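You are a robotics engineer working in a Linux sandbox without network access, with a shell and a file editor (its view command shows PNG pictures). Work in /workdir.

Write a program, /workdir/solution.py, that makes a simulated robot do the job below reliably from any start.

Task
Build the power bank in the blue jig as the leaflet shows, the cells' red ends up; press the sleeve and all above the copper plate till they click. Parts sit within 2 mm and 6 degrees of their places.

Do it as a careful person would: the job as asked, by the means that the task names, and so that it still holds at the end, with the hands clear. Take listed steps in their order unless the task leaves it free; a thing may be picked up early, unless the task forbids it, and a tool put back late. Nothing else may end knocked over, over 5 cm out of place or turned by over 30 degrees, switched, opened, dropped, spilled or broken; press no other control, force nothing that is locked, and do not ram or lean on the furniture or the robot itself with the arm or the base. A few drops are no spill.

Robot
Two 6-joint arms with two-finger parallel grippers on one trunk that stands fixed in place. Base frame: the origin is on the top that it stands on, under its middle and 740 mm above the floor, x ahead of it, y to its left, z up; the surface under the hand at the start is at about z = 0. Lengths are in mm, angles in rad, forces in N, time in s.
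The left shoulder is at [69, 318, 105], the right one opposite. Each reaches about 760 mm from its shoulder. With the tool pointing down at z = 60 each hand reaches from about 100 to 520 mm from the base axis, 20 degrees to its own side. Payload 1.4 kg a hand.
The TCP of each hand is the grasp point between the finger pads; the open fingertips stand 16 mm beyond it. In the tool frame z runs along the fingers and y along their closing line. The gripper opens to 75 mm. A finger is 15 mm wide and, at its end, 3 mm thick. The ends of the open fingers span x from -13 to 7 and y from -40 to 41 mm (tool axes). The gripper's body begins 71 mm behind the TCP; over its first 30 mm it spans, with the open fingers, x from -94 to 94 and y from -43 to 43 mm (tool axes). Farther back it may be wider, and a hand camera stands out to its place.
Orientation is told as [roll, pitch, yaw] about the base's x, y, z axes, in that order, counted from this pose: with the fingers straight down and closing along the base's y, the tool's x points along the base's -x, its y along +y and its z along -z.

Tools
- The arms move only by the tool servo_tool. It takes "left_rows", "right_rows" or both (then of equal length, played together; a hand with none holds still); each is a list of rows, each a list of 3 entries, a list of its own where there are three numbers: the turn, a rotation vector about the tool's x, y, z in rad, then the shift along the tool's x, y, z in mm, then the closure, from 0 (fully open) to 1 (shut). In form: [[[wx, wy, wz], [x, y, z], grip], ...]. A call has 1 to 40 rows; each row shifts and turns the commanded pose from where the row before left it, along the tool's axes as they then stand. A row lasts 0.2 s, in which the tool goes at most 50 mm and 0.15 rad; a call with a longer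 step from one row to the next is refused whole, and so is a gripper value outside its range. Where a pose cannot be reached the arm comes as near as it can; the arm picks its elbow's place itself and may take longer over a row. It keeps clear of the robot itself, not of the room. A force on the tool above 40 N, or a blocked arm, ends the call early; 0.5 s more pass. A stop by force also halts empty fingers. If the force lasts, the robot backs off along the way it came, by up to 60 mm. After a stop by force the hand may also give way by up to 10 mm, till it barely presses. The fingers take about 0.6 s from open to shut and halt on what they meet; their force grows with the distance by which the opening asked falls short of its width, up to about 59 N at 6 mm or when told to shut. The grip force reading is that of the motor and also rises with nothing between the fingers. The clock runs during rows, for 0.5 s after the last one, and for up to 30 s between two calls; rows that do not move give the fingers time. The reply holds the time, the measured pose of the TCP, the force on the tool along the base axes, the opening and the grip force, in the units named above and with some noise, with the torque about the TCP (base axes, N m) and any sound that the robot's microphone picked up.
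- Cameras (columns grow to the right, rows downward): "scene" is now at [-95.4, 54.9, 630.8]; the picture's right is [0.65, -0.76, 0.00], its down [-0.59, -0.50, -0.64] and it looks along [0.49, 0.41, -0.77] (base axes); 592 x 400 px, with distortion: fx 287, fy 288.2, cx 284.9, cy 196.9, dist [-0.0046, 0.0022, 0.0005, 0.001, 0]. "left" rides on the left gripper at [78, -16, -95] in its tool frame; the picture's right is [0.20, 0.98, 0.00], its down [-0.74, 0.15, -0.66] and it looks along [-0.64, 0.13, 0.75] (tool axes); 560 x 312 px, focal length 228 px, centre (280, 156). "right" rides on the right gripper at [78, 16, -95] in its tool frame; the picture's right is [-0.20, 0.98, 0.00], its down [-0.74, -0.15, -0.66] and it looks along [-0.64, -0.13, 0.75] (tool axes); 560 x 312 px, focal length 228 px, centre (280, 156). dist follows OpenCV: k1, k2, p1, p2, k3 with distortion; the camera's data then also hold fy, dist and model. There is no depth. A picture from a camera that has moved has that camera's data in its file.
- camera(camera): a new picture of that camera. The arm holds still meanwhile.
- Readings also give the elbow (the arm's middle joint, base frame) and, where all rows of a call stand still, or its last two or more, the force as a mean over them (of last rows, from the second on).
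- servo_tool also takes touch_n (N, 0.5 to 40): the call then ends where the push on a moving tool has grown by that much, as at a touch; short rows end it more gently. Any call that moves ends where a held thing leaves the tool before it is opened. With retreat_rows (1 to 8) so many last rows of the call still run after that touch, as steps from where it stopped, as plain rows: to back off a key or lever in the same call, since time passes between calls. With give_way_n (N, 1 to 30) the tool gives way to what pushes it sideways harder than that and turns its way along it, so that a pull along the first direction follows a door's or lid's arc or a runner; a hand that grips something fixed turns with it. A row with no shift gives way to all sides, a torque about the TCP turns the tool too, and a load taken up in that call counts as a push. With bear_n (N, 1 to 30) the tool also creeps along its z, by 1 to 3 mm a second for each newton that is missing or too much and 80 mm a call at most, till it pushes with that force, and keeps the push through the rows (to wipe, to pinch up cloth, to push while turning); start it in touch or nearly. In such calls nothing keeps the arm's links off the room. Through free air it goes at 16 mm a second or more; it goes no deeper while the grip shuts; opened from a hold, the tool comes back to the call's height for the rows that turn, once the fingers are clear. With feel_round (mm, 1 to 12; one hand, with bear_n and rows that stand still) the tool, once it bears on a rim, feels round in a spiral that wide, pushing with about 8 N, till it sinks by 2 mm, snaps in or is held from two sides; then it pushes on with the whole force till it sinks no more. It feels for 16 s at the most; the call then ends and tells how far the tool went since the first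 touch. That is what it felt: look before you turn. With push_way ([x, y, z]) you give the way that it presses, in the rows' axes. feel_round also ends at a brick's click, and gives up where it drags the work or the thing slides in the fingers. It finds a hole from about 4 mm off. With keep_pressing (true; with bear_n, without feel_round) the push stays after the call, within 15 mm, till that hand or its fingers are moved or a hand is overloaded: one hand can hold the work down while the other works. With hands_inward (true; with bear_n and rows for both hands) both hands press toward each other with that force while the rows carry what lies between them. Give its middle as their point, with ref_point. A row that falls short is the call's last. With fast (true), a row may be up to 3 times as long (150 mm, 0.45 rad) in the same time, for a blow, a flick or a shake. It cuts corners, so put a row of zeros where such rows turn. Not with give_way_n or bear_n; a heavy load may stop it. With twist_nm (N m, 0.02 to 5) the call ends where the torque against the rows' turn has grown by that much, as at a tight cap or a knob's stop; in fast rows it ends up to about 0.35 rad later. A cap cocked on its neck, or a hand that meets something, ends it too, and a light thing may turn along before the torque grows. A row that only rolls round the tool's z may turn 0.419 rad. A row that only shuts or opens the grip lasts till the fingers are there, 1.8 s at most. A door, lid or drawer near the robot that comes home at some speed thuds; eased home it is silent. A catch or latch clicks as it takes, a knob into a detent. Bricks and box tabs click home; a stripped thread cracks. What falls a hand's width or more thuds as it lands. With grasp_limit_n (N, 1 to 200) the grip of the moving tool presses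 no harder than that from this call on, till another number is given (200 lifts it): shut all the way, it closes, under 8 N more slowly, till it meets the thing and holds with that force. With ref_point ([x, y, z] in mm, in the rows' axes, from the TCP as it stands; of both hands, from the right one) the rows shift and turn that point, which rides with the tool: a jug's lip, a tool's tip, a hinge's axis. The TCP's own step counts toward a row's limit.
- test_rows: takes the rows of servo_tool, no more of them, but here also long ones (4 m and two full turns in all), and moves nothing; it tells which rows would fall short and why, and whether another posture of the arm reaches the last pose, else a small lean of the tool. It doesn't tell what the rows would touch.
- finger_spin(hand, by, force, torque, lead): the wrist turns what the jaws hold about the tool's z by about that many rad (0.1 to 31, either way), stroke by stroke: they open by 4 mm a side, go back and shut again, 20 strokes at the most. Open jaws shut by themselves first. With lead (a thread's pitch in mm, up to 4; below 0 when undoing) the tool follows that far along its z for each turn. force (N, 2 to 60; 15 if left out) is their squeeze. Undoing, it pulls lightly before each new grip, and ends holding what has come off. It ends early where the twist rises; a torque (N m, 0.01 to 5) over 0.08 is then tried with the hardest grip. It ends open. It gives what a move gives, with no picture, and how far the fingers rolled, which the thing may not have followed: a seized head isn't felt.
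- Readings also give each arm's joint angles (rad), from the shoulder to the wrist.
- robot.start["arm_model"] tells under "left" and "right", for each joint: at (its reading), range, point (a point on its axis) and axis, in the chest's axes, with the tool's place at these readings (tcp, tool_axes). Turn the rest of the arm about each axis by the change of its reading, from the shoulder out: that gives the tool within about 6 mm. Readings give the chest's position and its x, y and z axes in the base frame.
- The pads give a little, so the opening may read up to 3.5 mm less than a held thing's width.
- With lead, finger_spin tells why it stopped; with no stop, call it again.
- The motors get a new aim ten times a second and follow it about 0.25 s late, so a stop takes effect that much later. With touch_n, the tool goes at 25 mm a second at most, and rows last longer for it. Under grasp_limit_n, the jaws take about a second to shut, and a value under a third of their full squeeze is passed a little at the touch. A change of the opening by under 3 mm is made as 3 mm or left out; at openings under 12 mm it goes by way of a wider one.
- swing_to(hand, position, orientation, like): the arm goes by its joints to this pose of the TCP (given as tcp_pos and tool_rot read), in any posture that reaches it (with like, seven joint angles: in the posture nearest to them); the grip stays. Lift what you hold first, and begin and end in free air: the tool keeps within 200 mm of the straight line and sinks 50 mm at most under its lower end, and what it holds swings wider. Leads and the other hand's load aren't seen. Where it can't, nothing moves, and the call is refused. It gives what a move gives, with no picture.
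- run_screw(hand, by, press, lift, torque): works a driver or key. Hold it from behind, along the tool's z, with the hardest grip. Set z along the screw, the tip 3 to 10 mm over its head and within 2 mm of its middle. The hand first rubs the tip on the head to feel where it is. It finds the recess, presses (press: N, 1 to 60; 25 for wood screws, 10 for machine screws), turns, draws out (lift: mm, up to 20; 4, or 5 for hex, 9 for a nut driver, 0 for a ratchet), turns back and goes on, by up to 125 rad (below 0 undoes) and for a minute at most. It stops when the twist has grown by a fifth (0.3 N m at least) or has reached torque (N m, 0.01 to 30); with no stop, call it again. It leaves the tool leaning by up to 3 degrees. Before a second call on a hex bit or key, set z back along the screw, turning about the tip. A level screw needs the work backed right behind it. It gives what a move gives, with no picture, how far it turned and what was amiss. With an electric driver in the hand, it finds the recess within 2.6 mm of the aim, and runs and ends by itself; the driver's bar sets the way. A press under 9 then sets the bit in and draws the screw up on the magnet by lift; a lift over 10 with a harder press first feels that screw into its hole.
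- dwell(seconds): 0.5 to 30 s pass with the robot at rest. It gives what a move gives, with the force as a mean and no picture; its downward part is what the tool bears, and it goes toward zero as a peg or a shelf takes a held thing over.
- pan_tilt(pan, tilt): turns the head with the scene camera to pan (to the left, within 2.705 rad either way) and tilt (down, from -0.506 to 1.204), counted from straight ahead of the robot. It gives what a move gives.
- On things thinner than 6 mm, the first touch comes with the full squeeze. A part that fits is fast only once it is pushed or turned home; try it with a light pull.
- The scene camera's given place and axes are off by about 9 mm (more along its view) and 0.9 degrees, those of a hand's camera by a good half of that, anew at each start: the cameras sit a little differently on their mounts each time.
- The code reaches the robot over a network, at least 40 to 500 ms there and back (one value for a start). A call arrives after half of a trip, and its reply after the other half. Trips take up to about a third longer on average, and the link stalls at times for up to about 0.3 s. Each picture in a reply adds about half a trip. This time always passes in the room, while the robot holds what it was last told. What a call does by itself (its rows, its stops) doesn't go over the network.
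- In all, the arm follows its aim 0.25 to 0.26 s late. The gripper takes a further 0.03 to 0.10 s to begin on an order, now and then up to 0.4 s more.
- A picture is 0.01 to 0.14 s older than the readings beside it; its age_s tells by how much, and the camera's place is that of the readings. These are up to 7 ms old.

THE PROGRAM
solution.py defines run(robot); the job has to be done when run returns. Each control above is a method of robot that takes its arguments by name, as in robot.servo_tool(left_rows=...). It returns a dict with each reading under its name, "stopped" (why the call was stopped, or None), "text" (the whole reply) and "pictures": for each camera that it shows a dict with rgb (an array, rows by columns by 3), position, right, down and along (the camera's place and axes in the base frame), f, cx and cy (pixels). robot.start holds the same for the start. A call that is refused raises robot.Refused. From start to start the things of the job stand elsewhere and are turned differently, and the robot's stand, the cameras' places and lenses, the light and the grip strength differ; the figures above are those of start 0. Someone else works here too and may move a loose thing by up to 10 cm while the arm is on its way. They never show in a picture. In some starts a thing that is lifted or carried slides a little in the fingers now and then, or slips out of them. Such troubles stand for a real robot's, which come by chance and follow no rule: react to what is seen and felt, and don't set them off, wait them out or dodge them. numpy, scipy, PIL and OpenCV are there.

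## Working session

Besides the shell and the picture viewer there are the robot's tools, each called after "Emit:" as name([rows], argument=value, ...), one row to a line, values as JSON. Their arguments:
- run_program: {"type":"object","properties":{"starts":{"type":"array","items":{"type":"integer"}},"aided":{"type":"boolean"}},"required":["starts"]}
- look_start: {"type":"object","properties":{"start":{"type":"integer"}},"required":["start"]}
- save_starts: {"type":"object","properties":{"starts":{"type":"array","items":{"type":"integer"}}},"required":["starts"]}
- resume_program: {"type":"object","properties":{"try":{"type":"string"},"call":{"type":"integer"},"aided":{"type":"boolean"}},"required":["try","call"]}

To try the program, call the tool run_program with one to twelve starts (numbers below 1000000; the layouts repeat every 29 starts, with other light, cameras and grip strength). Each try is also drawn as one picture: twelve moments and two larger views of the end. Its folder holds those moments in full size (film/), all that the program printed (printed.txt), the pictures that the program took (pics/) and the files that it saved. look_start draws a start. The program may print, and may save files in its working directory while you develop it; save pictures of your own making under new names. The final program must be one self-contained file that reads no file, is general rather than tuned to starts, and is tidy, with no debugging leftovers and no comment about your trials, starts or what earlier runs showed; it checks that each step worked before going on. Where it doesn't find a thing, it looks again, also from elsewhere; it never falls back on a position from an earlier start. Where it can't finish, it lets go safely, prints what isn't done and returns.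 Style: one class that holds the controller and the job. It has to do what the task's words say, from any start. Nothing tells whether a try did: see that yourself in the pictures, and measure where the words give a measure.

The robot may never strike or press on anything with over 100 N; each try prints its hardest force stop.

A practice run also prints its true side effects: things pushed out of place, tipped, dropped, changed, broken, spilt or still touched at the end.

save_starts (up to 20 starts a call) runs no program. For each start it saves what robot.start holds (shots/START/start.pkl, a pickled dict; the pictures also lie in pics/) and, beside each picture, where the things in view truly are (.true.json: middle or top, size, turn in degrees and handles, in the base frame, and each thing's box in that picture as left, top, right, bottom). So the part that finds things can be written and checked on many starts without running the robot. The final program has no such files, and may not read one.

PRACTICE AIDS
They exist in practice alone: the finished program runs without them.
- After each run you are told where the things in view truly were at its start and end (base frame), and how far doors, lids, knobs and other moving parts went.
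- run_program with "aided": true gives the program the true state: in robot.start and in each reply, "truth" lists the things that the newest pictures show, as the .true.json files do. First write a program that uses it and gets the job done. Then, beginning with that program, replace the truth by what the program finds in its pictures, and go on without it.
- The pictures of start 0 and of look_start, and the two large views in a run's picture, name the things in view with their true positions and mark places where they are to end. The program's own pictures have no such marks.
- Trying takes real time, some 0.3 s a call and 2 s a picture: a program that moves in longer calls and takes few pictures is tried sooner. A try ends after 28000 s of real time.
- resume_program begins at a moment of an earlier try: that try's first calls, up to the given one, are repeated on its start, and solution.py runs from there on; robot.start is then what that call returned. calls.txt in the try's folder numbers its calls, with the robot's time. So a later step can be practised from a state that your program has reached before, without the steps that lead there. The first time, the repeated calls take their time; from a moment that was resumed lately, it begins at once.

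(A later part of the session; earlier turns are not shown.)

Emit:
run_program(starts=[240,241,242,243,244,245,246,247,248,249])

```text
start 240: the program ran to its end; ended at 1197 s after 687 calls; force stops 0; side effects: none; picture: runs/045_start240/film.png
truly, at the start (base frame, mm): bottom cap middle [352.0, -11.0, 5.0], turned -106.0 degrees; spring plate middle [296.0, -156.0, 18.0], turned -101.0 degrees; cell frame middle [66.0, 94.0, 38.0], turned 172.0 degrees; round cell middle [401.0, 276.0, 33.0], turned 170.0 degrees; round cell middle [268.0, 92.0, 33.0], turned 122.0 degrees; round cell middle [343.0, 362.0, 33.0], turned -7.0 degrees; round cell middle [379.0, 90.0, 33.0], turned 69.0 degrees; round cell middle [187.0, 195.0, 33.0], turned -112.0 degrees; round cell middle [228.0, 344.0, 33.0], turned -74.0 degrees; round cell middle [191.0, -34.0, 33.0], turned -23.0 degrees; round cell middle [337.0, 98.0, 33.0], turned -149.0 degrees; copper contact plate middle [372.0, -171.0, 21.0], turned -101.0 degrees; outer sleeve middle [465.0, 219.0, 33.0], turned -86.0 degrees; charging board middle [449.0, -185.0, 21.0], turned -101.0 degrees; charge indicator middle [92.0, -49.0, 6.0], turned -144.0 degrees; torch module middle [206.0, -87.0, 6.0], turned 103.0 degrees
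truly, at the end (base frame, mm): bottom cap middle [260.0, 10.0, 17.0], turned -90.0 degrees; copper contact plate middle [260.0, 11.0, 90.0], turned -90.0 degrees; outer sleeve middle [260.0, 10.0, 52.0], turned -90.0 degrees; charging board middle [260.0, 11.0, 97.0], turned -90.0 degrees; charge indicator middle [260.0, 36.0, 100.0], turned -103.0 degrees; torch module middle [268.0, 6.0, 100.0], turned 149.0 degrees; button cap middle [250.0, 0.0, 101.0], turned -119.0 degrees; top cap middle [260.0, 10.0, 94.0], turned -90.0 degrees; port cover middle [260.0, -20.0, 107.0], turned -90.0 degrees; rubber keymat middle [318.0, -368.0, 18.0], turned -90.0 degrees; front housing middle [240.0, -405.0, 20.0], turned -90.0 degrees
The power bank is built.

start 241: the program ran to its end; ended at 953 s after 461 calls; force stops 0; side effects: none; picture: runs/045_start241/film.png
truly, at the start (base frame, mm): bottom cap middle [378.0, -57.0, 5.0], turned -105.0 degrees; spring plate middle [251.0, -231.0, 18.0], turned -78.0 degrees; cell frame middle [39.0, 154.0, 38.0], turned 0.0 degrees; round cell middle [149.0, 91.0, 33.0], turned -132.0 degrees; round cell middle [47.0, 86.0, 33.0], turned 32.0 degrees; round cell middle [359.0, 90.0, 33.0], turned -179.0 degrees; round cell middle [103.0, 38.0, 33.0], turned -15.0 degrees; round cell middle [163.0, 32.0, 33.0], turned 166.0 degrees; round cell middle [209.0, -97.0, 33.0], turned 155.0 degrees; round cell middle [391.0, 219.0, 33.0], turned -82.0 degrees; round cell middle [329.0, 211.0, 33.0], turned 62.0 degrees; copper contact plate middle [328.0, -215.0, 21.0], turned -78.0 degrees; outer sleeve middle [442.0, 117.0, 33.0], turned -64.0 degrees; charging board middle [404.0, -199.0, 21.0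], turned -78.0 degrees; charge indicator middle [120.0, -92.0, 6.0], turned 36.0 degrees; torch module middle [488.0, -171.0, 6.0], turned 71.0 degrees
truly, at the end (base frame, mm): bottom cap middle [260.0, -40.0, 17.0], turned -90.0 degrees; cell frame middle [260.0, -39.0, 54.0], turned 90.0 degrees; round cell middle [249.0, -29.0, 52.0], turned -146.0 degrees; round cell middle [249.0, -50.0, 52.0], turned 34.0 degrees; round cell middle [271.0, -29.0, 52.0], turned 135.0 degrees; round cell middle [271.0, -50.0, 52.0], turned -29.0 degrees; round cell middle [249.0, -7.0, 52.0], turned -134.0 degrees; round cell middle [271.0, -7.0, 52.0], turned 164.0 degrees; round cell middle [250.0, -71.0, 52.0], turned -146.0 degrees; round cell middle [271.0, -72.0, 52.0], turned 2.0 degrees; copper contact plate middle [325.0, -166.0, 17.0], turned -80.0 degrees; outer sleeve middle [260.0, -40.0, 52.0], turned -90.0 degrees; charging board middle [404.0, -199.0, 21.0], turned -78.0 degrees; charge indicator middle [120.0, -92.0, 6.0], turned 36.0 degrees; torch module middle [488.0, -171.0, 6.0], turned 71.0 degrees; button cap middle [165.0, -246.0, 5.0], turned 127.0 degrees
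Not done: copper plate, board, button, torch, indicator, top cap, port cover

start 242: the program ran to its end; ended at 1432 s after 725 calls; force stops 0; side effects: none; picture: runs/045_start242/film.png
truly, at the start (base frame, mm): bottom cap middle [381.0, -116.0, 5.0], turned -90.0 degrees; spring plate middle [175.0, -251.0, 18.0], turned -97.0 degrees; cell frame middle [359.0, 97.0, 38.0], turned -96.0 degrees; round cell middle [348.0, 218.0, 33.0], turned -23.0 degrees; round cell middle [465.0, -11.0, 33.0], turned -111.0 degrees; round cell middle [161.0, 90.0, 33.0], turned 40.0 degrees; round cell middle [286.0, 252.0, 33.0], turned 140.0 degrees; round cell middle [383.0, 2.0, 33.0], turned 163.0 degrees; round cell middle [97.0, 80.0, 33.0], turned -63.0 degrees; round cell middle [308.0, -51.0, 33.0], turned -1.0 degrees; round cell middle [156.0, -64.0, 33.0], turned -84.0 degrees; copper contact plate middle [253.0, -261.0, 21.0], turned -97.0 degrees; outer sleeve middle [440.0, 89.0, 33.0], turned -93.0 degrees; charging board middle [330.0, -270.0, 21.0], turned -97.0 degrees; charge indicator middle [408.0, -323.0, 6.0], turned -108.0 degrees; button cap middle [190.0, -164.0, 5.0], turned 29.0 degrees
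truly, at the end (base frame, mm): bottom cap middle [260.0, -90.0, 17.0], turned -90.0 degrees; round cell middle [250.0, -79.0, 52.0], turned 17.0 degrees; round cell middle [250.0, -122.0, 52.0], turned 62.0 degrees; round cell middle [250.0, -101.0, 52.0], turned -99.0 degrees; round cell middle [271.0, -58.0, 52.0], turned -5.0 degrees; round cell middle [250.0, -58.0, 52.0], turned -165.0 degrees; copper contact plate middle [260.0, -90.0, 90.0], turned -91.0 degrees; outer sleeve middle [260.0, -90.0, 52.0], turned -90.0 degrees; charging board middle [260.0, -90.0, 97.0], turned -91.0 degrees; charge indicator middle [260.0, -65.0, 100.0], turned -48.0 degrees; torch module middle [268.0, -95.0, 100.0], turned 146.0 degrees; button cap middle [250.0, -101.0, 101.0], turned 47.0 degrees; top cap middle [260.0, -90.0, 94.0], turned -90.0 degrees; port cover middle [260.0, -120.0, 107.0], turned -90.0 degrees; circuit parts rest middle [248.0, -295.0, 8.0], turned -97.0 degrees
The power bank is built.

start 243: the program ran to its end; ended at 1367 s after 673 calls; force stops 0; side effects: none; picture: runs/045_start243/film.png
truly, at the start (base frame, mm): bottom cap middle [281.0, 6.0, 5.0], turned -91.0 degrees; spring plate middle [231.0, -173.0, 18.0], turned -92.0 degrees; cell frame middle [308.0, 293.0, 38.0], turned -89.0 degrees; round cell middle [472.0, 250.0, 33.0], turned 80.0 degrees; round cell middle [318.0, 94.0, 33.0], turned 111.0 degrees; round cell middle [95.0, 8.0, 33.0], turned -47.0 degrees; round cell middle [124.0, 70.0, 33.0], turned 70.0 degrees; round cell middle [209.0, 365.0, 33.0], turned -18.0 degrees; round cell middle [115.0, -40.0, 33.0], turned -118.0 degrees; round cell middle [298.0, 150.0, 33.0], turned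 -54.0 degrees; round cell middle [66.0, 61.0, 33.0], turned -138.0 degrees; copper contact plate middle [308.0, -176.0, 21.0], turned -92.0 degrees; outer sleeve middle [405.0, 154.0, 33.0], turned -86.0 degrees; charging board middle [386.0, -180.0, 21.0], turned -92.0 degrees; charge indicator middle [141.0, -121.0, 6.0], turned 106.0 degrees; torch module middle [229.0, -82.0, 6.0], turned 10.0 degrees
truly, at the end (base frame, mm): bottom cap middle [210.0, 10.0, 17.0], turned -90.0 degrees; copper contact plate middle [211.0, 10.0, 90.0], turned -90.0 degrees; outer sleeve middle [210.0, 10.0, 52.0], turned -90.0 degrees; charging board middle [211.0, 10.0, 97.0], turned -90.0 degrees; charge indicator middle [211.0, 35.0, 100.0], turned 121.0 degrees; torch module middle [219.0, 5.0, 100.0], turned 122.0 degrees; button cap middle [200.0, -1.0, 101.0], turned 163.0 degrees; top cap middle [210.0, 10.0, 94.0], turned -90.0 degrees; port cover middle [210.0, -21.0, 107.0], turned -90.0 degrees
The power bank is built.

start 244: the program ran to its end; ended at 1299 s after 720 calls; force stops 0; side effects: none; picture: runs/045_start244/film.png
truly, at the start (base frame, mm): bottom cap middle [370.0, -8.0, 5.0], turned -85.0 degrees; spring plate middle [268.0, -155.0, 18.0], turned -84.0 degrees; cell frame middle [370.0, 147.0, 38.0], turned -94.0 degrees; round cell middle [475.0, 315.0, 33.0], turned -52.0 degrees; round cell middle [135.0, 251.0, 33.0], turned 62.0 degrees; round cell middle [348.0, 233.0, 33.0], turned 34.0 degrees; round cell middle [152.0, -36.0, 33.0], turned 91.0 degrees; round cell middle [296.0, 336.0, 33.0], turned -11.0 degrees; round cell middle [127.0, 107.0, 33.0], turned -63.0 degrees; round cell middle [152.0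, -76.0, 33.0], turned -70.0 degrees; round cell middle [84.0, 60.0, 33.0], turned -87.0 degrees; copper contact plate middle [345.0, -147.0, 21.0], turned -84.0 degrees; outer sleeve middle [459.0, 140.0, 33.0], turned -103.0 degrees; charging board middle [423.0, -138.0, 21.0], turned -84.0 degrees; charge indicator middle [373.0, 22.0, 9.0], turned -148.0 degrees; torch module middle [134.0, -228.0, 6.0], turned 84.0 degrees
truly, at the end (base frame, mm): bottom cap middle [260.0, 10.0, 17.0], turned -90.0 degrees; cell frame middle [260.0, 10.0, 54.0], turned -90.0 degrees; round cell middle [250.0, -22.0, 52.0], turned -139.0 degrees; round cell middle [250.0, -1.0, 52.0], turned -122.0 degrees; round cell middle [271.0, 43.0, 52.0], turned 61.0 degrees; round cell middle [250.0, 43.0, 52.0], turned -7.0 degrees; round cell middle [250.0, 21.0, 52.0], turned -100.0 degrees; copper contact plate middle [260.0, 10.0, 90.0], turned -90.0 degrees; outer sleeve middle [260.0, 10.0, 52.0], turned -90.0 degrees; charging board middle [260.0, 10.0, 97.0], turned -90.0 degrees; charge indicator middle [260.0, 35.0, 100.0], turned -132.0 degrees; torch module middle [268.0, 5.0, 100.0], turned 81.0 degrees; button cap middle [250.0, -1.0, 101.0], turned 46.0 degrees; top cap middle [260.0, 10.0, 94.0], turned -90.0 degrees; port cover middle [260.0, -20.0, 107.0], turned -91.0 degrees; rubber keymat middle [318.0, -368.0, 18.0], turned -90.0 degrees
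The power bank is built.

start 245: the program ran to its end; ended at 1381 s after 777 calls; force stops 0; side effects: none; picture: runs/045_start245/film.png
truly, at the start (base frame, mm): bottom cap middle [379.0, -17.0, 5.0], turned -95.0 degrees; spring plate middle [239.0, -205.0, 18.0], turned -86.0 degrees; cell frame middle [404.0, 127.0, 38.0], turned -77.0 degrees; round cell middle [385.0, 225.0, 33.0], turned 141.0 degrees; round cell middle [124.0, -130.0, 33.0], turned 81.0 degrees; round cell middle [368.0, 291.0, 33.0], turned 114.0 degrees; round cell middle [183.0, -70.0, 33.0], turned -127.0 degrees; round cell middle [455.0, 266.0, 33.0], turned 153.0 degrees; round cell middle [337.0, 253.0, 33.0], turned -103.0 degrees; round cell middle [310.0, 12.0, 33.0], turned -164.0 degrees; round cell middle [207.0, 322.0, 33.0], turned 105.0 degrees; copper contact plate middle [317.0, -199.0, 21.0], turned -86.0 degrees; outer sleeve middle [106.0, -19.0, 33.0], turned -71.0 degrees; charging board middle [394.0, -193.0, 21.0], turned -86.0 degrees; charge indicator middle [479.0, -179.0, 6.0], turned 152.0 degrees; torch module middle [351.0, -293.0, 14.0], turned -1.0 degrees
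truly, at the end (base frame, mm): bottom cap middle [260.0, -40.0, 17.0], turned -90.0 degrees; cell frame middle [260.0, -40.0, 54.0], turned -90.0 degrees; round cell middle [249.0, -29.0, 52.0], turned 111.0 degrees; round cell middle [249.0, -51.0, 52.0], turned 59.0 degrees; round cell middle [249.0, -8.0, 52.0], turned -7.0 degrees; round cell middle [249.0, -72.0, 52.0], turned 105.0 degrees; round cell middle [271.0, -7.0, 52.0], turned -165.0 degrees; copper contact plate middle [260.0, -40.0, 90.0], turned -90.0 degrees; outer sleeve middle [260.0, -40.0, 52.0], turned -90.0 degrees; charging board middle [260.0, -40.0, 97.0], turned -90.0 degrees; charge indicator middle [260.0, -15.0, 100.0], turned 146.0 degrees; torch module middle [268.0, -45.0, 100.0], turned 44.0 degrees; button cap middle [250.0, -51.0, 101.0], turned -120.0 degrees; top cap middle [260.0, -40.0, 94.0], turned -90.0 degrees; port cover middle [260.0, -70.0, 107.0], turned -90.0 degrees
The power bank is built.

start 246: the program ran to its end; ended at 1050 s after 569 calls; force stops 0; side effects: none; picture: runs/045_start246/film.png
truly, at the start (base frame, mm): bottom cap middle [343.0, 215.0, 5.0], turned -82.0 degrees; spring plate middle [240.0, 60.0, 18.0], turned -90.0 degrees; cell frame middle [368.0, 420.0, 38.0], turned -89.0 degrees; round cell middle [349.0, 346.0, 33.0], turned -58.0 degrees; round cell middle [464.0, 498.0, 33.0], turned -44.0 degrees; round cell middle [154.0, 217.0, 33.0], turned -169.0 degrees; round cell middle [459.0, 45.0, 33.0], turned 3.0 degrees; round cell middle [171.0, 465.0, 33.0], turned 101.0 degrees; round cell middle [356.0, 524.0, 33.0], turned 152.0 degrees; round cell middle [20.0, 434.0, 33.0], turned -165.0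 degrees; round cell middle [59.0, 95.0, 33.0], turned -48.0 degrees; copper contact plate middle [318.0, 60.0, 21.0], turned -90.0 degrees; outer sleeve middle [441.0, 368.0, 33.0], turned -90.0 degrees; charging board middle [396.0, 60.0, 21.0], turned -90.0 degrees; charge indicator middle [168.0, -9.0, 6.0], turned -37.0 degrees; torch module middle [187.0, 157.0, 6.0], turned -16.0 degrees
truly, at the end (base frame, mm): bottom cap middle [260.0, 210.0, 17.0], turned -90.0 degrees; outer sleeve middle [260.0, 210.0, 52.0], turned 90.0 degrees; charging board middle [260.0, 211.0, 97.0], turned -91.0 degrees; charge indicator middle [261.0, 236.0, 100.0], turned 18.0 degrees; torch module middle [268.0, 205.0, 100.0], turned 55.0 degrees; button cap middle [250.0, 200.0, 101.0], turned -46.0 degrees; top cap middle [260.0, 210.0, 94.0], turned -90.0 degrees; port cover middle [260.0, 180.0, 107.0], turned -90.0 degrees; display module middle [318.0, -244.0, 18.0], turned -90.0 degrees; front housing middle [240.0, -205.0, 20.0], turned -90.0 degrees
The power bank is built.

start 247: the program ran to its end; ended at 1036 s after 560 calls; force stops 0; side effects: none; picture: runs/045_start247/film.png
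truly, at the start (base frame, mm): bottom cap middle [365.0, 60.0, 5.0], turned -90.0 degrees; spring plate middle [259.0, -117.0, 18.0], turned -91.0 degrees; cell frame middle [367.0, 182.0, 38.0], turned 169.0 degrees; round cell middle [178.0, 12.0, 33.0], turned -10.0 degrees; round cell middle [356.0, 381.0, 33.0], turned 56.0 degrees; round cell middle [412.0, 390.0, 33.0], turned 34.0 degrees; round cell middle [131.0, 59.0, 33.0], turned -46.0 degrees; round cell middle [248.0, -17.0, 33.0], turned 163.0 degrees; round cell middle [71.0, -7.0, 33.0], turned 96.0 degrees; round cell middle [310.0, 398.0, 33.0], turned 39.0 degrees; copper contact plate middle [337.0, -119.0, 21.0], turned -91.0 degrees; outer sleeve middle [470.0, 200.0, 33.0], turned -99.0 degrees; charging board middle [415.0, -121.0, 21.0], turned -91.0 degrees; charge indicator middle [326.0, 67.0, 6.0], turned 85.0 degrees; torch module middle [200.0, -56.0, 6.0], turned -165.0 degrees; button cap middle [158.0, -112.0, 5.0], turned 74.0 degrees
truly, at the end (base frame, mm): bottom cap middle [260.0, 60.0, 17.0], turned -90.0 degrees; copper contact plate middle [261.0, 61.0, 90.0], turned -90.0 degrees; outer sleeve middle [260.0, 60.0, 52.0], turned -90.0 degrees; charging board middle [261.0, 61.0, 97.0], turned -90.0 degrees; charge indicator middle [261.0, 86.0, 100.0], turned 86.0 degrees; torch module middle [269.0, 56.0, 100.0], turned -102.0 degrees; button cap middle [251.0, 50.0, 101.0], turned -88.0 degrees; top cap middle [260.0, 60.0, 94.0], turned -90.0 degrees; port cover middle [260.0, 30.0, 107.0], turned -89.0 degrees
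The power bank is built.

start 248: the program ran to its end; ended at 1188 s after 621 calls; force stops 0; side effects: none; picture: runs/045_start248/film.png
truly, at the start (base frame, mm): bottom cap middle [359.0, 86.0, 5.0], turned -93.0 degrees; spring plate middle [240.0, -140.0, 18.0], turned -90.0 degrees; cell frame middle [352.0, 330.0, 38.0], turned -90.0 degrees; round cell middle [168.0, 139.0, 33.0], turned 158.0 degrees; round cell middle [471.0, 302.0, 33.0], turned 102.0 degrees; round cell middle [380.0, 172.0, 33.0], turned -151.0 degrees; round cell middle [188.0, -2.0, 33.0], turned 54.0 degrees; round cell middle [114.0, 51.0, 33.0], turned 48.0 degrees; round cell middle [203.0, 84.0, 33.0], turned -80.0 degrees; round cell middle [249.0, 361.0, 33.0], turned 179.0 degrees; round cell middle [174.0, 254.0, 33.0], turned 7.0 degrees; copper contact plate middle [318.0, -140.0, 21.0], turned -90.0 degrees; outer sleeve middle [441.0, 190.0, 33.0], turned -86.0 degrees; charging board middle [396.0, -140.0, 21.0], turned -90.0 degrees; charge indicator middle [181.0, -46.0, 6.0], turned 34.0 degrees; button cap middle [61.0, -152.0, 5.0], turned -111.0 degrees
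truly, at the end (base frame, mm): bottom cap middle [260.0, 10.0, 17.0], turned -90.0 degrees; copper contact plate middle [259.0, 10.0, 90.0], turned -90.0 degrees; outer sleeve middle [260.0, 10.0, 52.0], turned -90.0 degrees; charging board middle [259.0, 10.0, 97.0], turned -90.0 degrees; charge indicator middle [259.0, 35.0, 100.0], turned 5.0 degrees; torch module middle [267.0, 5.0, 100.0], turned -83.0 degrees; button cap middle [249.0, -1.0, 101.0], turned 71.0 degrees; top cap middle [260.0, 10.0, 94.0], turned -90.0 degrees; port cover middle [260.0, -20.0, 107.0], turned -90.0 degrees; rubber keymat middle [318.0, -368.0, 18.0], turned -90.0 degrees; cell holder middle [260.0, 195.0, 10.0], turned -90.0 degrees
The power bank is built.

start 249: the program ran to its end; ended at 1761 s after 827 calls; force stops 0; side effects: none; picture: runs/045_start249/film.png
truly, at the start (base frame, mm): bottom cap middle [372.0, 4.0, 5.0], turned -83.0 degrees; spring plate middle [312.0, -140.0, 18.0], turned -89.0 degrees; cell frame middle [361.0, 152.0, 38.0], turned -88.0 degrees; round cell middle [76.0, 137.0, 33.0], turned -141.0 degrees; round cell middle [443.0, -49.0, 33.0], turned 107.0 degrees; round cell middle [485.0, 10.0, 33.0], turned -121.0 degrees; round cell middle [358.0, 275.0, 33.0], turned -157.0 degrees; round cell middle [205.0, 128.0, 33.0], turned 133.0 degrees; round cell middle [443.0, 8.0, 33.0], turned 171.0 degrees; round cell middle [132.0, 180.0, 33.0], turned -178.0 degrees; round cell middle [177.0, 289.0, 33.0], turned -21.0 degrees; copper contact plate middle [390.0, -138.0, 21.0], turned -89.0 degrees; outer sleeve middle [447.0, 155.0, 33.0], turned -79.0 degrees; charging board middle [468.0, -136.0, 21.0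], turned -89.0 degrees; charge indicator middle [372.0, -255.0, 14.0], turned -104.0 degrees; torch module middle [124.0, -187.0, 6.0], turned 156.0 degrees
truly, at the end (base frame, mm): bottom cap middle [260.0, 10.0, 17.0], turned -90.0 degrees; outer sleeve middle [260.0, 10.0, 52.0], turned -90.0 degrees; charging board middle [260.0, 10.0, 97.0], turned -91.0 degrees; charge indicator middle [260.0, 35.0, 100.0], turned -43.0 degrees; torch module middle [267.0, 5.0, 100.0], turned -164.0 degrees; button cap middle [249.0, -1.0, 101.0], turned -23.0 degrees; top cap middle [260.0, 10.0, 94.0], turned -90.0 degrees; port cover middle [470.0, -241.0, 15.0], turned -90.0 degrees
Not done: port cover
```

```bash
cd /workdir; echo 241; tail -n 30 runs/045_start241/printed.txt | cut -c1-260; echo; echo 249; tail -n 30 runs/045_start249/printed.txt | cut -c1-260; tail -n 25 runs/045_start241/calls.txt | cut -c1-200; grep -n "    def " solution.py | sed -n '1,200p' | awk '{printf "%s %s; ", $1, $3}' | cut -c1-5000
```

```text
241
Not done: copper plate, board, button, torch, indicator, top cap, port cover

249
Not done: port cover
437 892.3 s camera
438 895.2 s servo_tool
439 895.3 s camera
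440 900.3 s servo_tool
441 900.4 s camera
442 905.0 s servo_tool
443 908.3 s servo_tool
444 908.3 s camera
445 911.9 s servo_tool
446 912.0 s camera
447 916.7 s servo_tool
448 916.8 s camera
449 922.7 s servo_tool
450 922.8 s camera
451 927.7 s servo_tool
452 931.5 s servo_tool
453 931.5 s camera
454 933.2 s servo_tool
455 935.2 s servo_tool
456 935.3 s camera
457 941.1 s servo_tool
458 941.1 s camera
459 948.4 s servo_tool
460 948.5 s camera
461 953.2 s servo_tool
262: __init__(self,; 286: chain(arm,; 299: joints_for(arm,; 315: loads(self,; 320: errors_at(self,; 323: true_chain(self,; 328: tool_at(self,; 331: guard(self,; 348: reach(self,; 358: mount_of(arm):; 361: place_view(self,; 367: levers(self,; 375: play_in(self,; 380: doubt_in(self,; 390: note(self,; 399: equations(self,; 426: calibrate(self,; 461: rim_of(layer):; 473: model_of(self,; 512: skin_of(self,; 521: height_at(model,; 526: hides(self,; 544: finger_corners(opening):; 549: finger_edges(self,; 561: edges_of(self,; 568: own_edges(self,; 599: wood_in(tones):; 609: view_of(self,; 629: mask_fingers(self,; 641: project(view,; 646: unproject(view,; 651: lookup(image,; 657: likeness(tones,; 666: colour_map(self,; 677: edge_maps(view):; 691: before(self,; 693: ball(name,; 697: hiding(ray,; 704: seen_edges(self,; 723: edge_offers(self,; 742: slopes(view,; 749: fit(self,; 774: search(self,; 807: fill(self,; 831: sheen(self,; 843: wrong_end(self,; 859: grade(self,; 865: locate(self,; 875: boxes_of(layers):; 889: rod(start,; 896: body_of(self,; 904: fixtures(self,; 914: boxes(boxes):; 918: obstacles(self,; 931: measure(boxes,; 940: distances(self,; 949: finger_points():; 959: balls_of(self,; 971: rooms(self,; 977: room(self,; 980: slop(self,; 985: lifted(self,; 995: lowest(self,; 999: climb(self,; 1010: line(start,; 1015: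 thin(self,; 1026: route(self,; 1031: free(path,; 1051: read(self,; 1058: servo(self,; 1084: lose_track(arm):; 1088: regain_track(self,; 1103: follow(self,; 1119: glide(self,; 1127: set_fingers(self,; 1131: travel(self,; 1140: park(self,; 1147: add(self,; 1154: middle(self,; 1157: around(self,; 1163: sure(self,; 1169: missing(self):; 1174: loose(self,; 1177: tall(self):; 1181: look(self,; 1191: shows(self,; 1196: sight(self,; 1213: review(self,; 1231: cover(self,; 1239: unexplained(self,; 1254: blobs(self,; 1263: tipped(self,; 1269: toppled(self,; 1274: guesses(self,; 1292: fallen(self,; 1297: on_table(self,; 1303: discover(self,; 1318: best_fits(self,; 1330: small(self,; 1333: unrest(self,; 1337: try_out(self,; 1347: rested(self,; 1359: weigh(self,; 1364: clash(self,; 1375: unlikely(self,; 1377: near(others,; 1384: claim(self,; 1404: scan(self,; 1426: find_jig(self,; 1440: find_walls(self,; 1467: viewpoint(self,; 1476: sight_fingers(self,; 1486: study(self,; 1506: learn(self,; 1514: rescan(self,; 1522: coverage(self,; 1535: preview(self,; 1540: go_round(self,; 1556: best_views(self,; 1569: use(self,; 1576: first_interest(self):; 1580: explore(self,; 1605: anchor(self,; 1616: find_furniture(self,; 1632: survey(self):; 1670: lying(thing):; 1674: upended(thing):; 1677: swapped(self,; 1681: spins(self,; 1689: starts_of(self,; 1703: grasp(place,; 1707: upright_grasps(self,; 1719: outstretched_grasps(self,; 1728: lying_grasps(self,; 1735: end_grasps(self,; 1742: wall_grasps(self,; 1749: edged(self,; 1756: strain(self,; 1770: clearance(self,; 1782: cheapest(self,; 1794: weigh_pick(self,; 1804: stop_over(self,; 1810: weigh_put(self,; 1817: failed(self,; 1822: best_pick(self,; 1827: best_put(self,; 1831: plan(self,; 1847: seat_of(self,; 1852: stack_top(self):; 1855: plan_seating(self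,; 1864: free_spots(self,; 1879: plan_standing(self,; 1903: plan_laying(self,; 1928: over(self,; 1933: hover(self,; 1937: sink(self,; 1945: rise(self,; 1950: height_over(self,; 1953: land(self,; 1966: level_of(self,; 1971: floor_at(self,; 1975: settled(self,; 1985: support(self,; 1995: room_under(self,; 2003: ground(self,; 2020: agree(self,; 2030: put_right(self,; 2034: stands_so(self,; 2060: faces_so(self,; 2069: spot(self,; 2078: at_rest(self,; 2081: forget(self,; 2088: suspect(self,; 2093: approach(self,; 2137: pick(self,; 2162: holds(self,; 2170: sight_load(self,; 2191: give(self,; 2196: bear(self,; 2203: touch(self,; 2209: dab(self,; 2219: relax(self,; 2223: press(self,; 2235: spiral(radii,; 2242: rub(self,; 2249: let_go(self,; 2257: put_down(self,; 2279: set_aside(self,; 2294: release(self,; 2307: sight_stack(self,; 2318: aim(self,; 2325: confined(self,; 2334: reseat_load(self,; 2340: insert(self,; 2368: work_in(self,; 2387: push_cover(self,; 2398: seat(self,; 2430: in_place(miss):; 2433: check(self,; 2454: at_hand(self,; 
```

View /workdir/runs/045_start241/film.png

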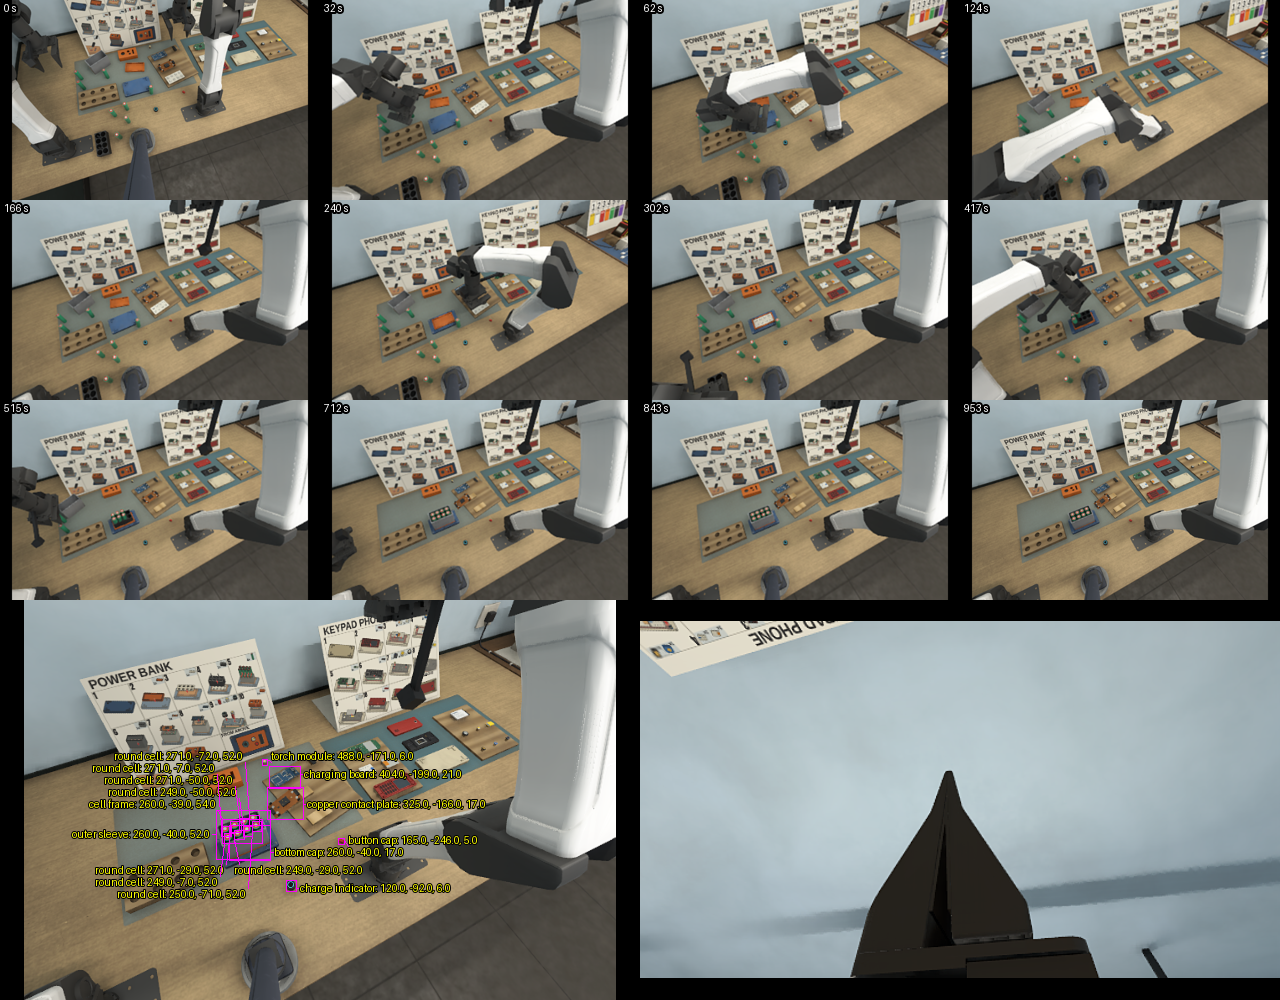

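View /workdir/runs/045_start249/film.png

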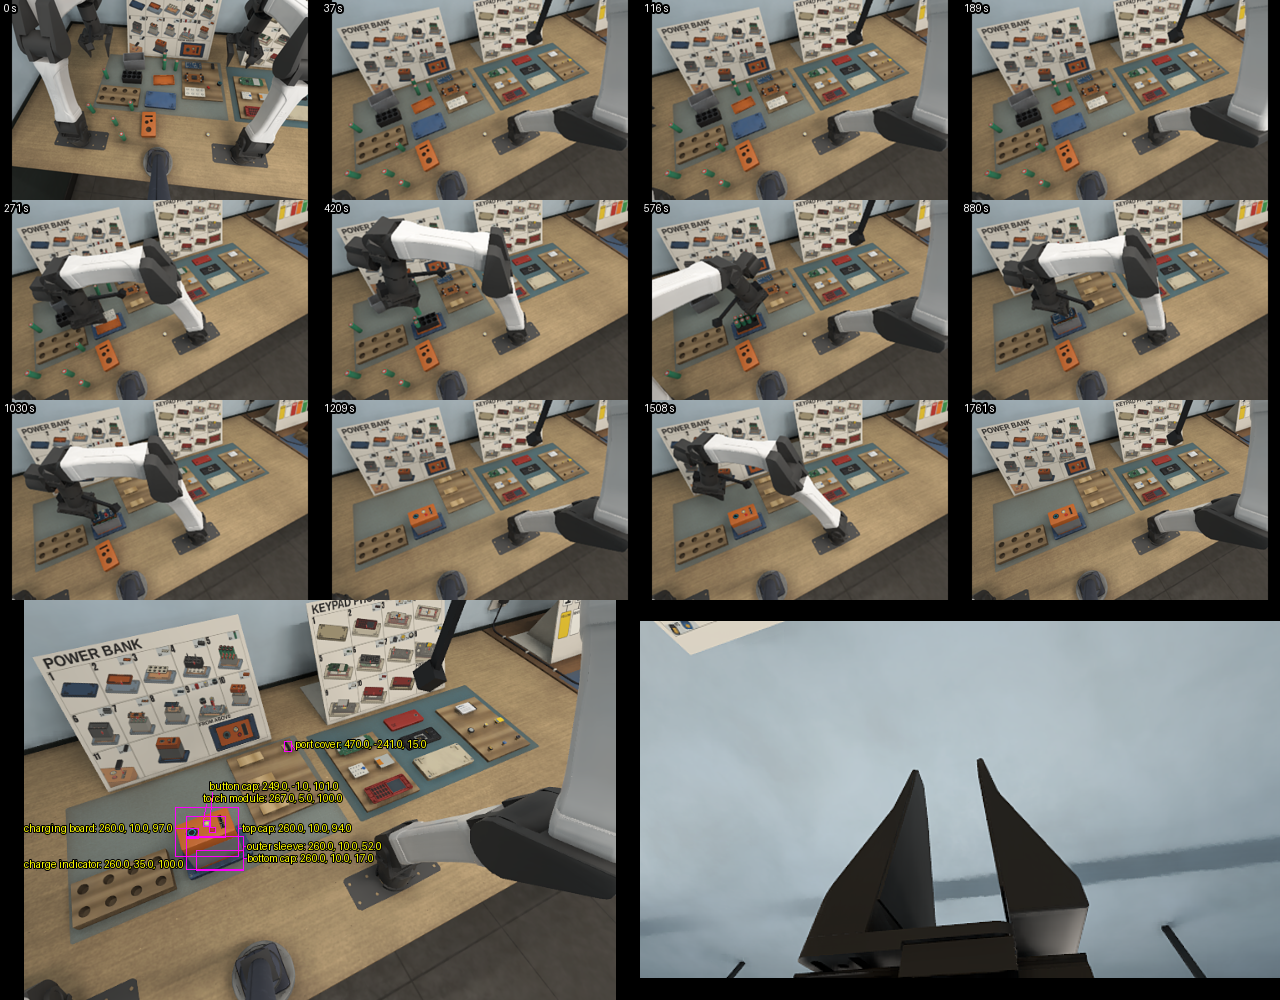

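Emit:
run_program(starts=[250,251])

```text
start 250: the program ran to its end; ended at 1238 s after 701 calls; force stops 0; side effects: none; picture: runs/046_start250/film.png
truly, at the start (base frame, mm): bottom cap middle [336.0, -91.0, 5.0], turned -89.0 degrees; spring plate middle [296.0, -224.0, 18.0], turned -111.0 degrees; cell frame middle [419.0, 53.0, 38.0], turned 18.0 degrees; round cell middle [167.0, -100.0, 33.0], turned -27.0 degrees; round cell middle [171.0, -13.0, 33.0], turned 179.0 degrees; round cell middle [164.0, 158.0, 33.0], turned -164.0 degrees; round cell middle [488.0, 185.0, 33.0], turned -63.0 degrees; round cell middle [473.0, 127.0, 33.0], turned 126.0 degrees; round cell middle [131.0, 22.0, 33.0], turned -139.0 degrees; round cell middle [343.0, 119.0, 33.0], turned 31.0 degrees; round cell middle [114.0, -102.0, 33.0], turned -105.0 degrees; copper contact plate middle [369.0, -252.0, 21.0], turned -111.0 degrees; outer sleeve middle [404.0, 175.0, 33.0], turned 90.0 degrees; charging board middle [442.0, -280.0, 21.0], turned -111.0 degrees; charge indicator middle [233.0, -280.0, 11.0], turned 78.0 degrees; torch module middle [139.0, -152.0, 6.0], turned 113.0 degrees
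truly, at the end (base frame, mm): bottom cap middle [260.0, -90.0, 17.0], turned -90.0 degrees; cell frame middle [261.0, -90.0, 54.0], turned 90.0 degrees; round cell middle [272.0, -58.0, 52.0], turned -54.0 degrees; round cell middle [250.0, -58.0, 52.0], turned 89.0 degrees; copper contact plate middle [261.0, -91.0, 90.0], turned -90.0 degrees; outer sleeve middle [260.0, -90.0, 52.0], turned 90.0 degrees; charging board middle [261.0, -91.0, 97.0], turned -91.0 degrees; charge indicator middle [261.0, -66.0, 100.0], turned -110.0 degrees; torch module middle [269.0, -96.0, 100.0], turned 123.0 degrees; button cap middle [251.0, -102.0, 101.0], turned -147.0 degrees; top cap middle [260.0, -90.0, 94.0], turned -90.0 degrees; port cover middle [260.0, -121.0, 107.0], turned -91.0 degrees
The power bank is built.

start 251: the program ran to its end; ended at 1396 s after 841 calls; force stops 0; side effects: none; picture: runs/046_start251/film.png
truly, at the start (base frame, mm): bottom cap middle [357.0, 129.0, 5.0], turned 113.0 degrees; spring plate middle [269.0, -41.0, 18.0], turned -90.0 degrees; cell frame middle [452.0, 223.0, 38.0], turned -81.0 degrees; round cell middle [76.0, 91.0, 33.0], turned 98.0 degrees; round cell middle [194.0, 32.0, 33.0], turned -21.0 degrees; round cell middle [210.0, 464.0, 33.0], turned 8.0 degrees; round cell middle [205.0, 124.0, 33.0], turned 86.0 degrees; round cell middle [468.0, 302.0, 33.0], turned 148.0 degrees; round cell middle [122.0, 12.0, 33.0], turned 49.0 degrees; round cell middle [67.0, 454.0, 9.0], turned -4.0 degrees; round cell middle [380.0, 282.0, 33.0], turned 27.0 degrees; copper contact plate middle [347.0, -41.0, 21.0], turned -90.0 degrees; outer sleeve middle [438.0, 430.0, 33.0], turned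 115.0 degrees; charging board middle [425.0, -40.0, 21.0], turned -90.0 degrees; charge indicator middle [347.0, 36.0, 6.0], turned 114.0 degrees; torch module middle [396.0, -178.0, 6.0], turned 1.0 degrees
truly, at the end (base frame, mm): bottom cap middle [260.0, 110.0, 17.0], turned 90.0 degrees; copper contact plate middle [261.0, 110.0, 90.0], turned -91.0 degrees; outer sleeve middle [260.0, 110.0, 52.0], turned 90.0 degrees; charging board middle [261.0, 110.0, 97.0], turned -91.0 degrees; charge indicator middle [261.0, 135.0, 100.0], turned 139.0 degrees; torch module middle [269.0, 105.0, 100.0], turned 0.0 degrees; button cap middle [250.0, 99.0, 101.0], turned -4.0 degrees; top cap middle [260.0, 110.0, 94.0], turned -90.0 degrees; port cover middle [260.0, 79.0, 107.0], turned -90.0 degrees; front housing middle [240.0, -305.0, 20.0], turned -90.0 degrees; rubber keymat middle [318.0, -268.0, 18.0], turned -90.0 degrees; display module middle [318.0, -344.0, 18.0], turned -90.0 degrees; housing parts rest middle [320.0, -305.0, 8.0], turned -90.0 degrees; keypad circuit board middle [398.0, -305.0, 17.0], turned -90.0 degrees; cell holder middle [260.0, 295.0, 10.0], turned -90.0 degrees
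The power bank is built.
```

```bash
cd /workdir; cat /tmp/t.py; sed -i 's/041_/045_/g' /tmp/t.py; timeout 40 python /tmp/t.py; ls runs/045_start241/pics | tail -n 5; ls runs/045_start249/pics | wc -l
```

```text
import cv2,glob,numpy as np
ims=[]
for r in sorted(glob.glob('runs/041_*')):
    best=None
    for f in sorted([p for p in glob.glob(r+'/pics/*.png') if 'scene' not in p],key=lambda p:int(p.split('/')[-1].split('_')[0])):
        im=cv2.imread(f)[::-1,::-1];a=cv2.GaussianBlur(im.astype(np.float32)+3,(0,0),.7)
        m=np.uint8((a[...,2]>1.55*a[...,1])&(a[...,0]>.72*a[...,1]))[90:,150:410]
        g=cv2.dilate(np.uint8(a[...,1]>1.25*a[...,2]),np.ones((9,9)))[90:,150:410]
        n,l,st,c=cv2.connectedComponentsWithStats(m)
        ok=[k for k in range(1,n) if 45<st[k,4]<900 and g[l==k].mean()>.3]
        if len(ok)>=6: best=(0,im,f)
    im=(255*np.clip(best[1]/235,0,1)**.75).astype(np.uint8)[40:,90:470].copy()
    cv2.putText(im,r[-3:]+' '+best[2].split('/')[-1][:3],(3,16),0,.6,(0,255,255),2);ims.append(im)
ims+=[np.zeros_like(ims[0])]*2
cv2.imwrite('view/a.png',np.vstack([np.hstack(ims[k:k+4]) for k in (0,4,8)]))
504_left.png
507_left.json
507_left.png
509_left.json
509_left.png
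476
```

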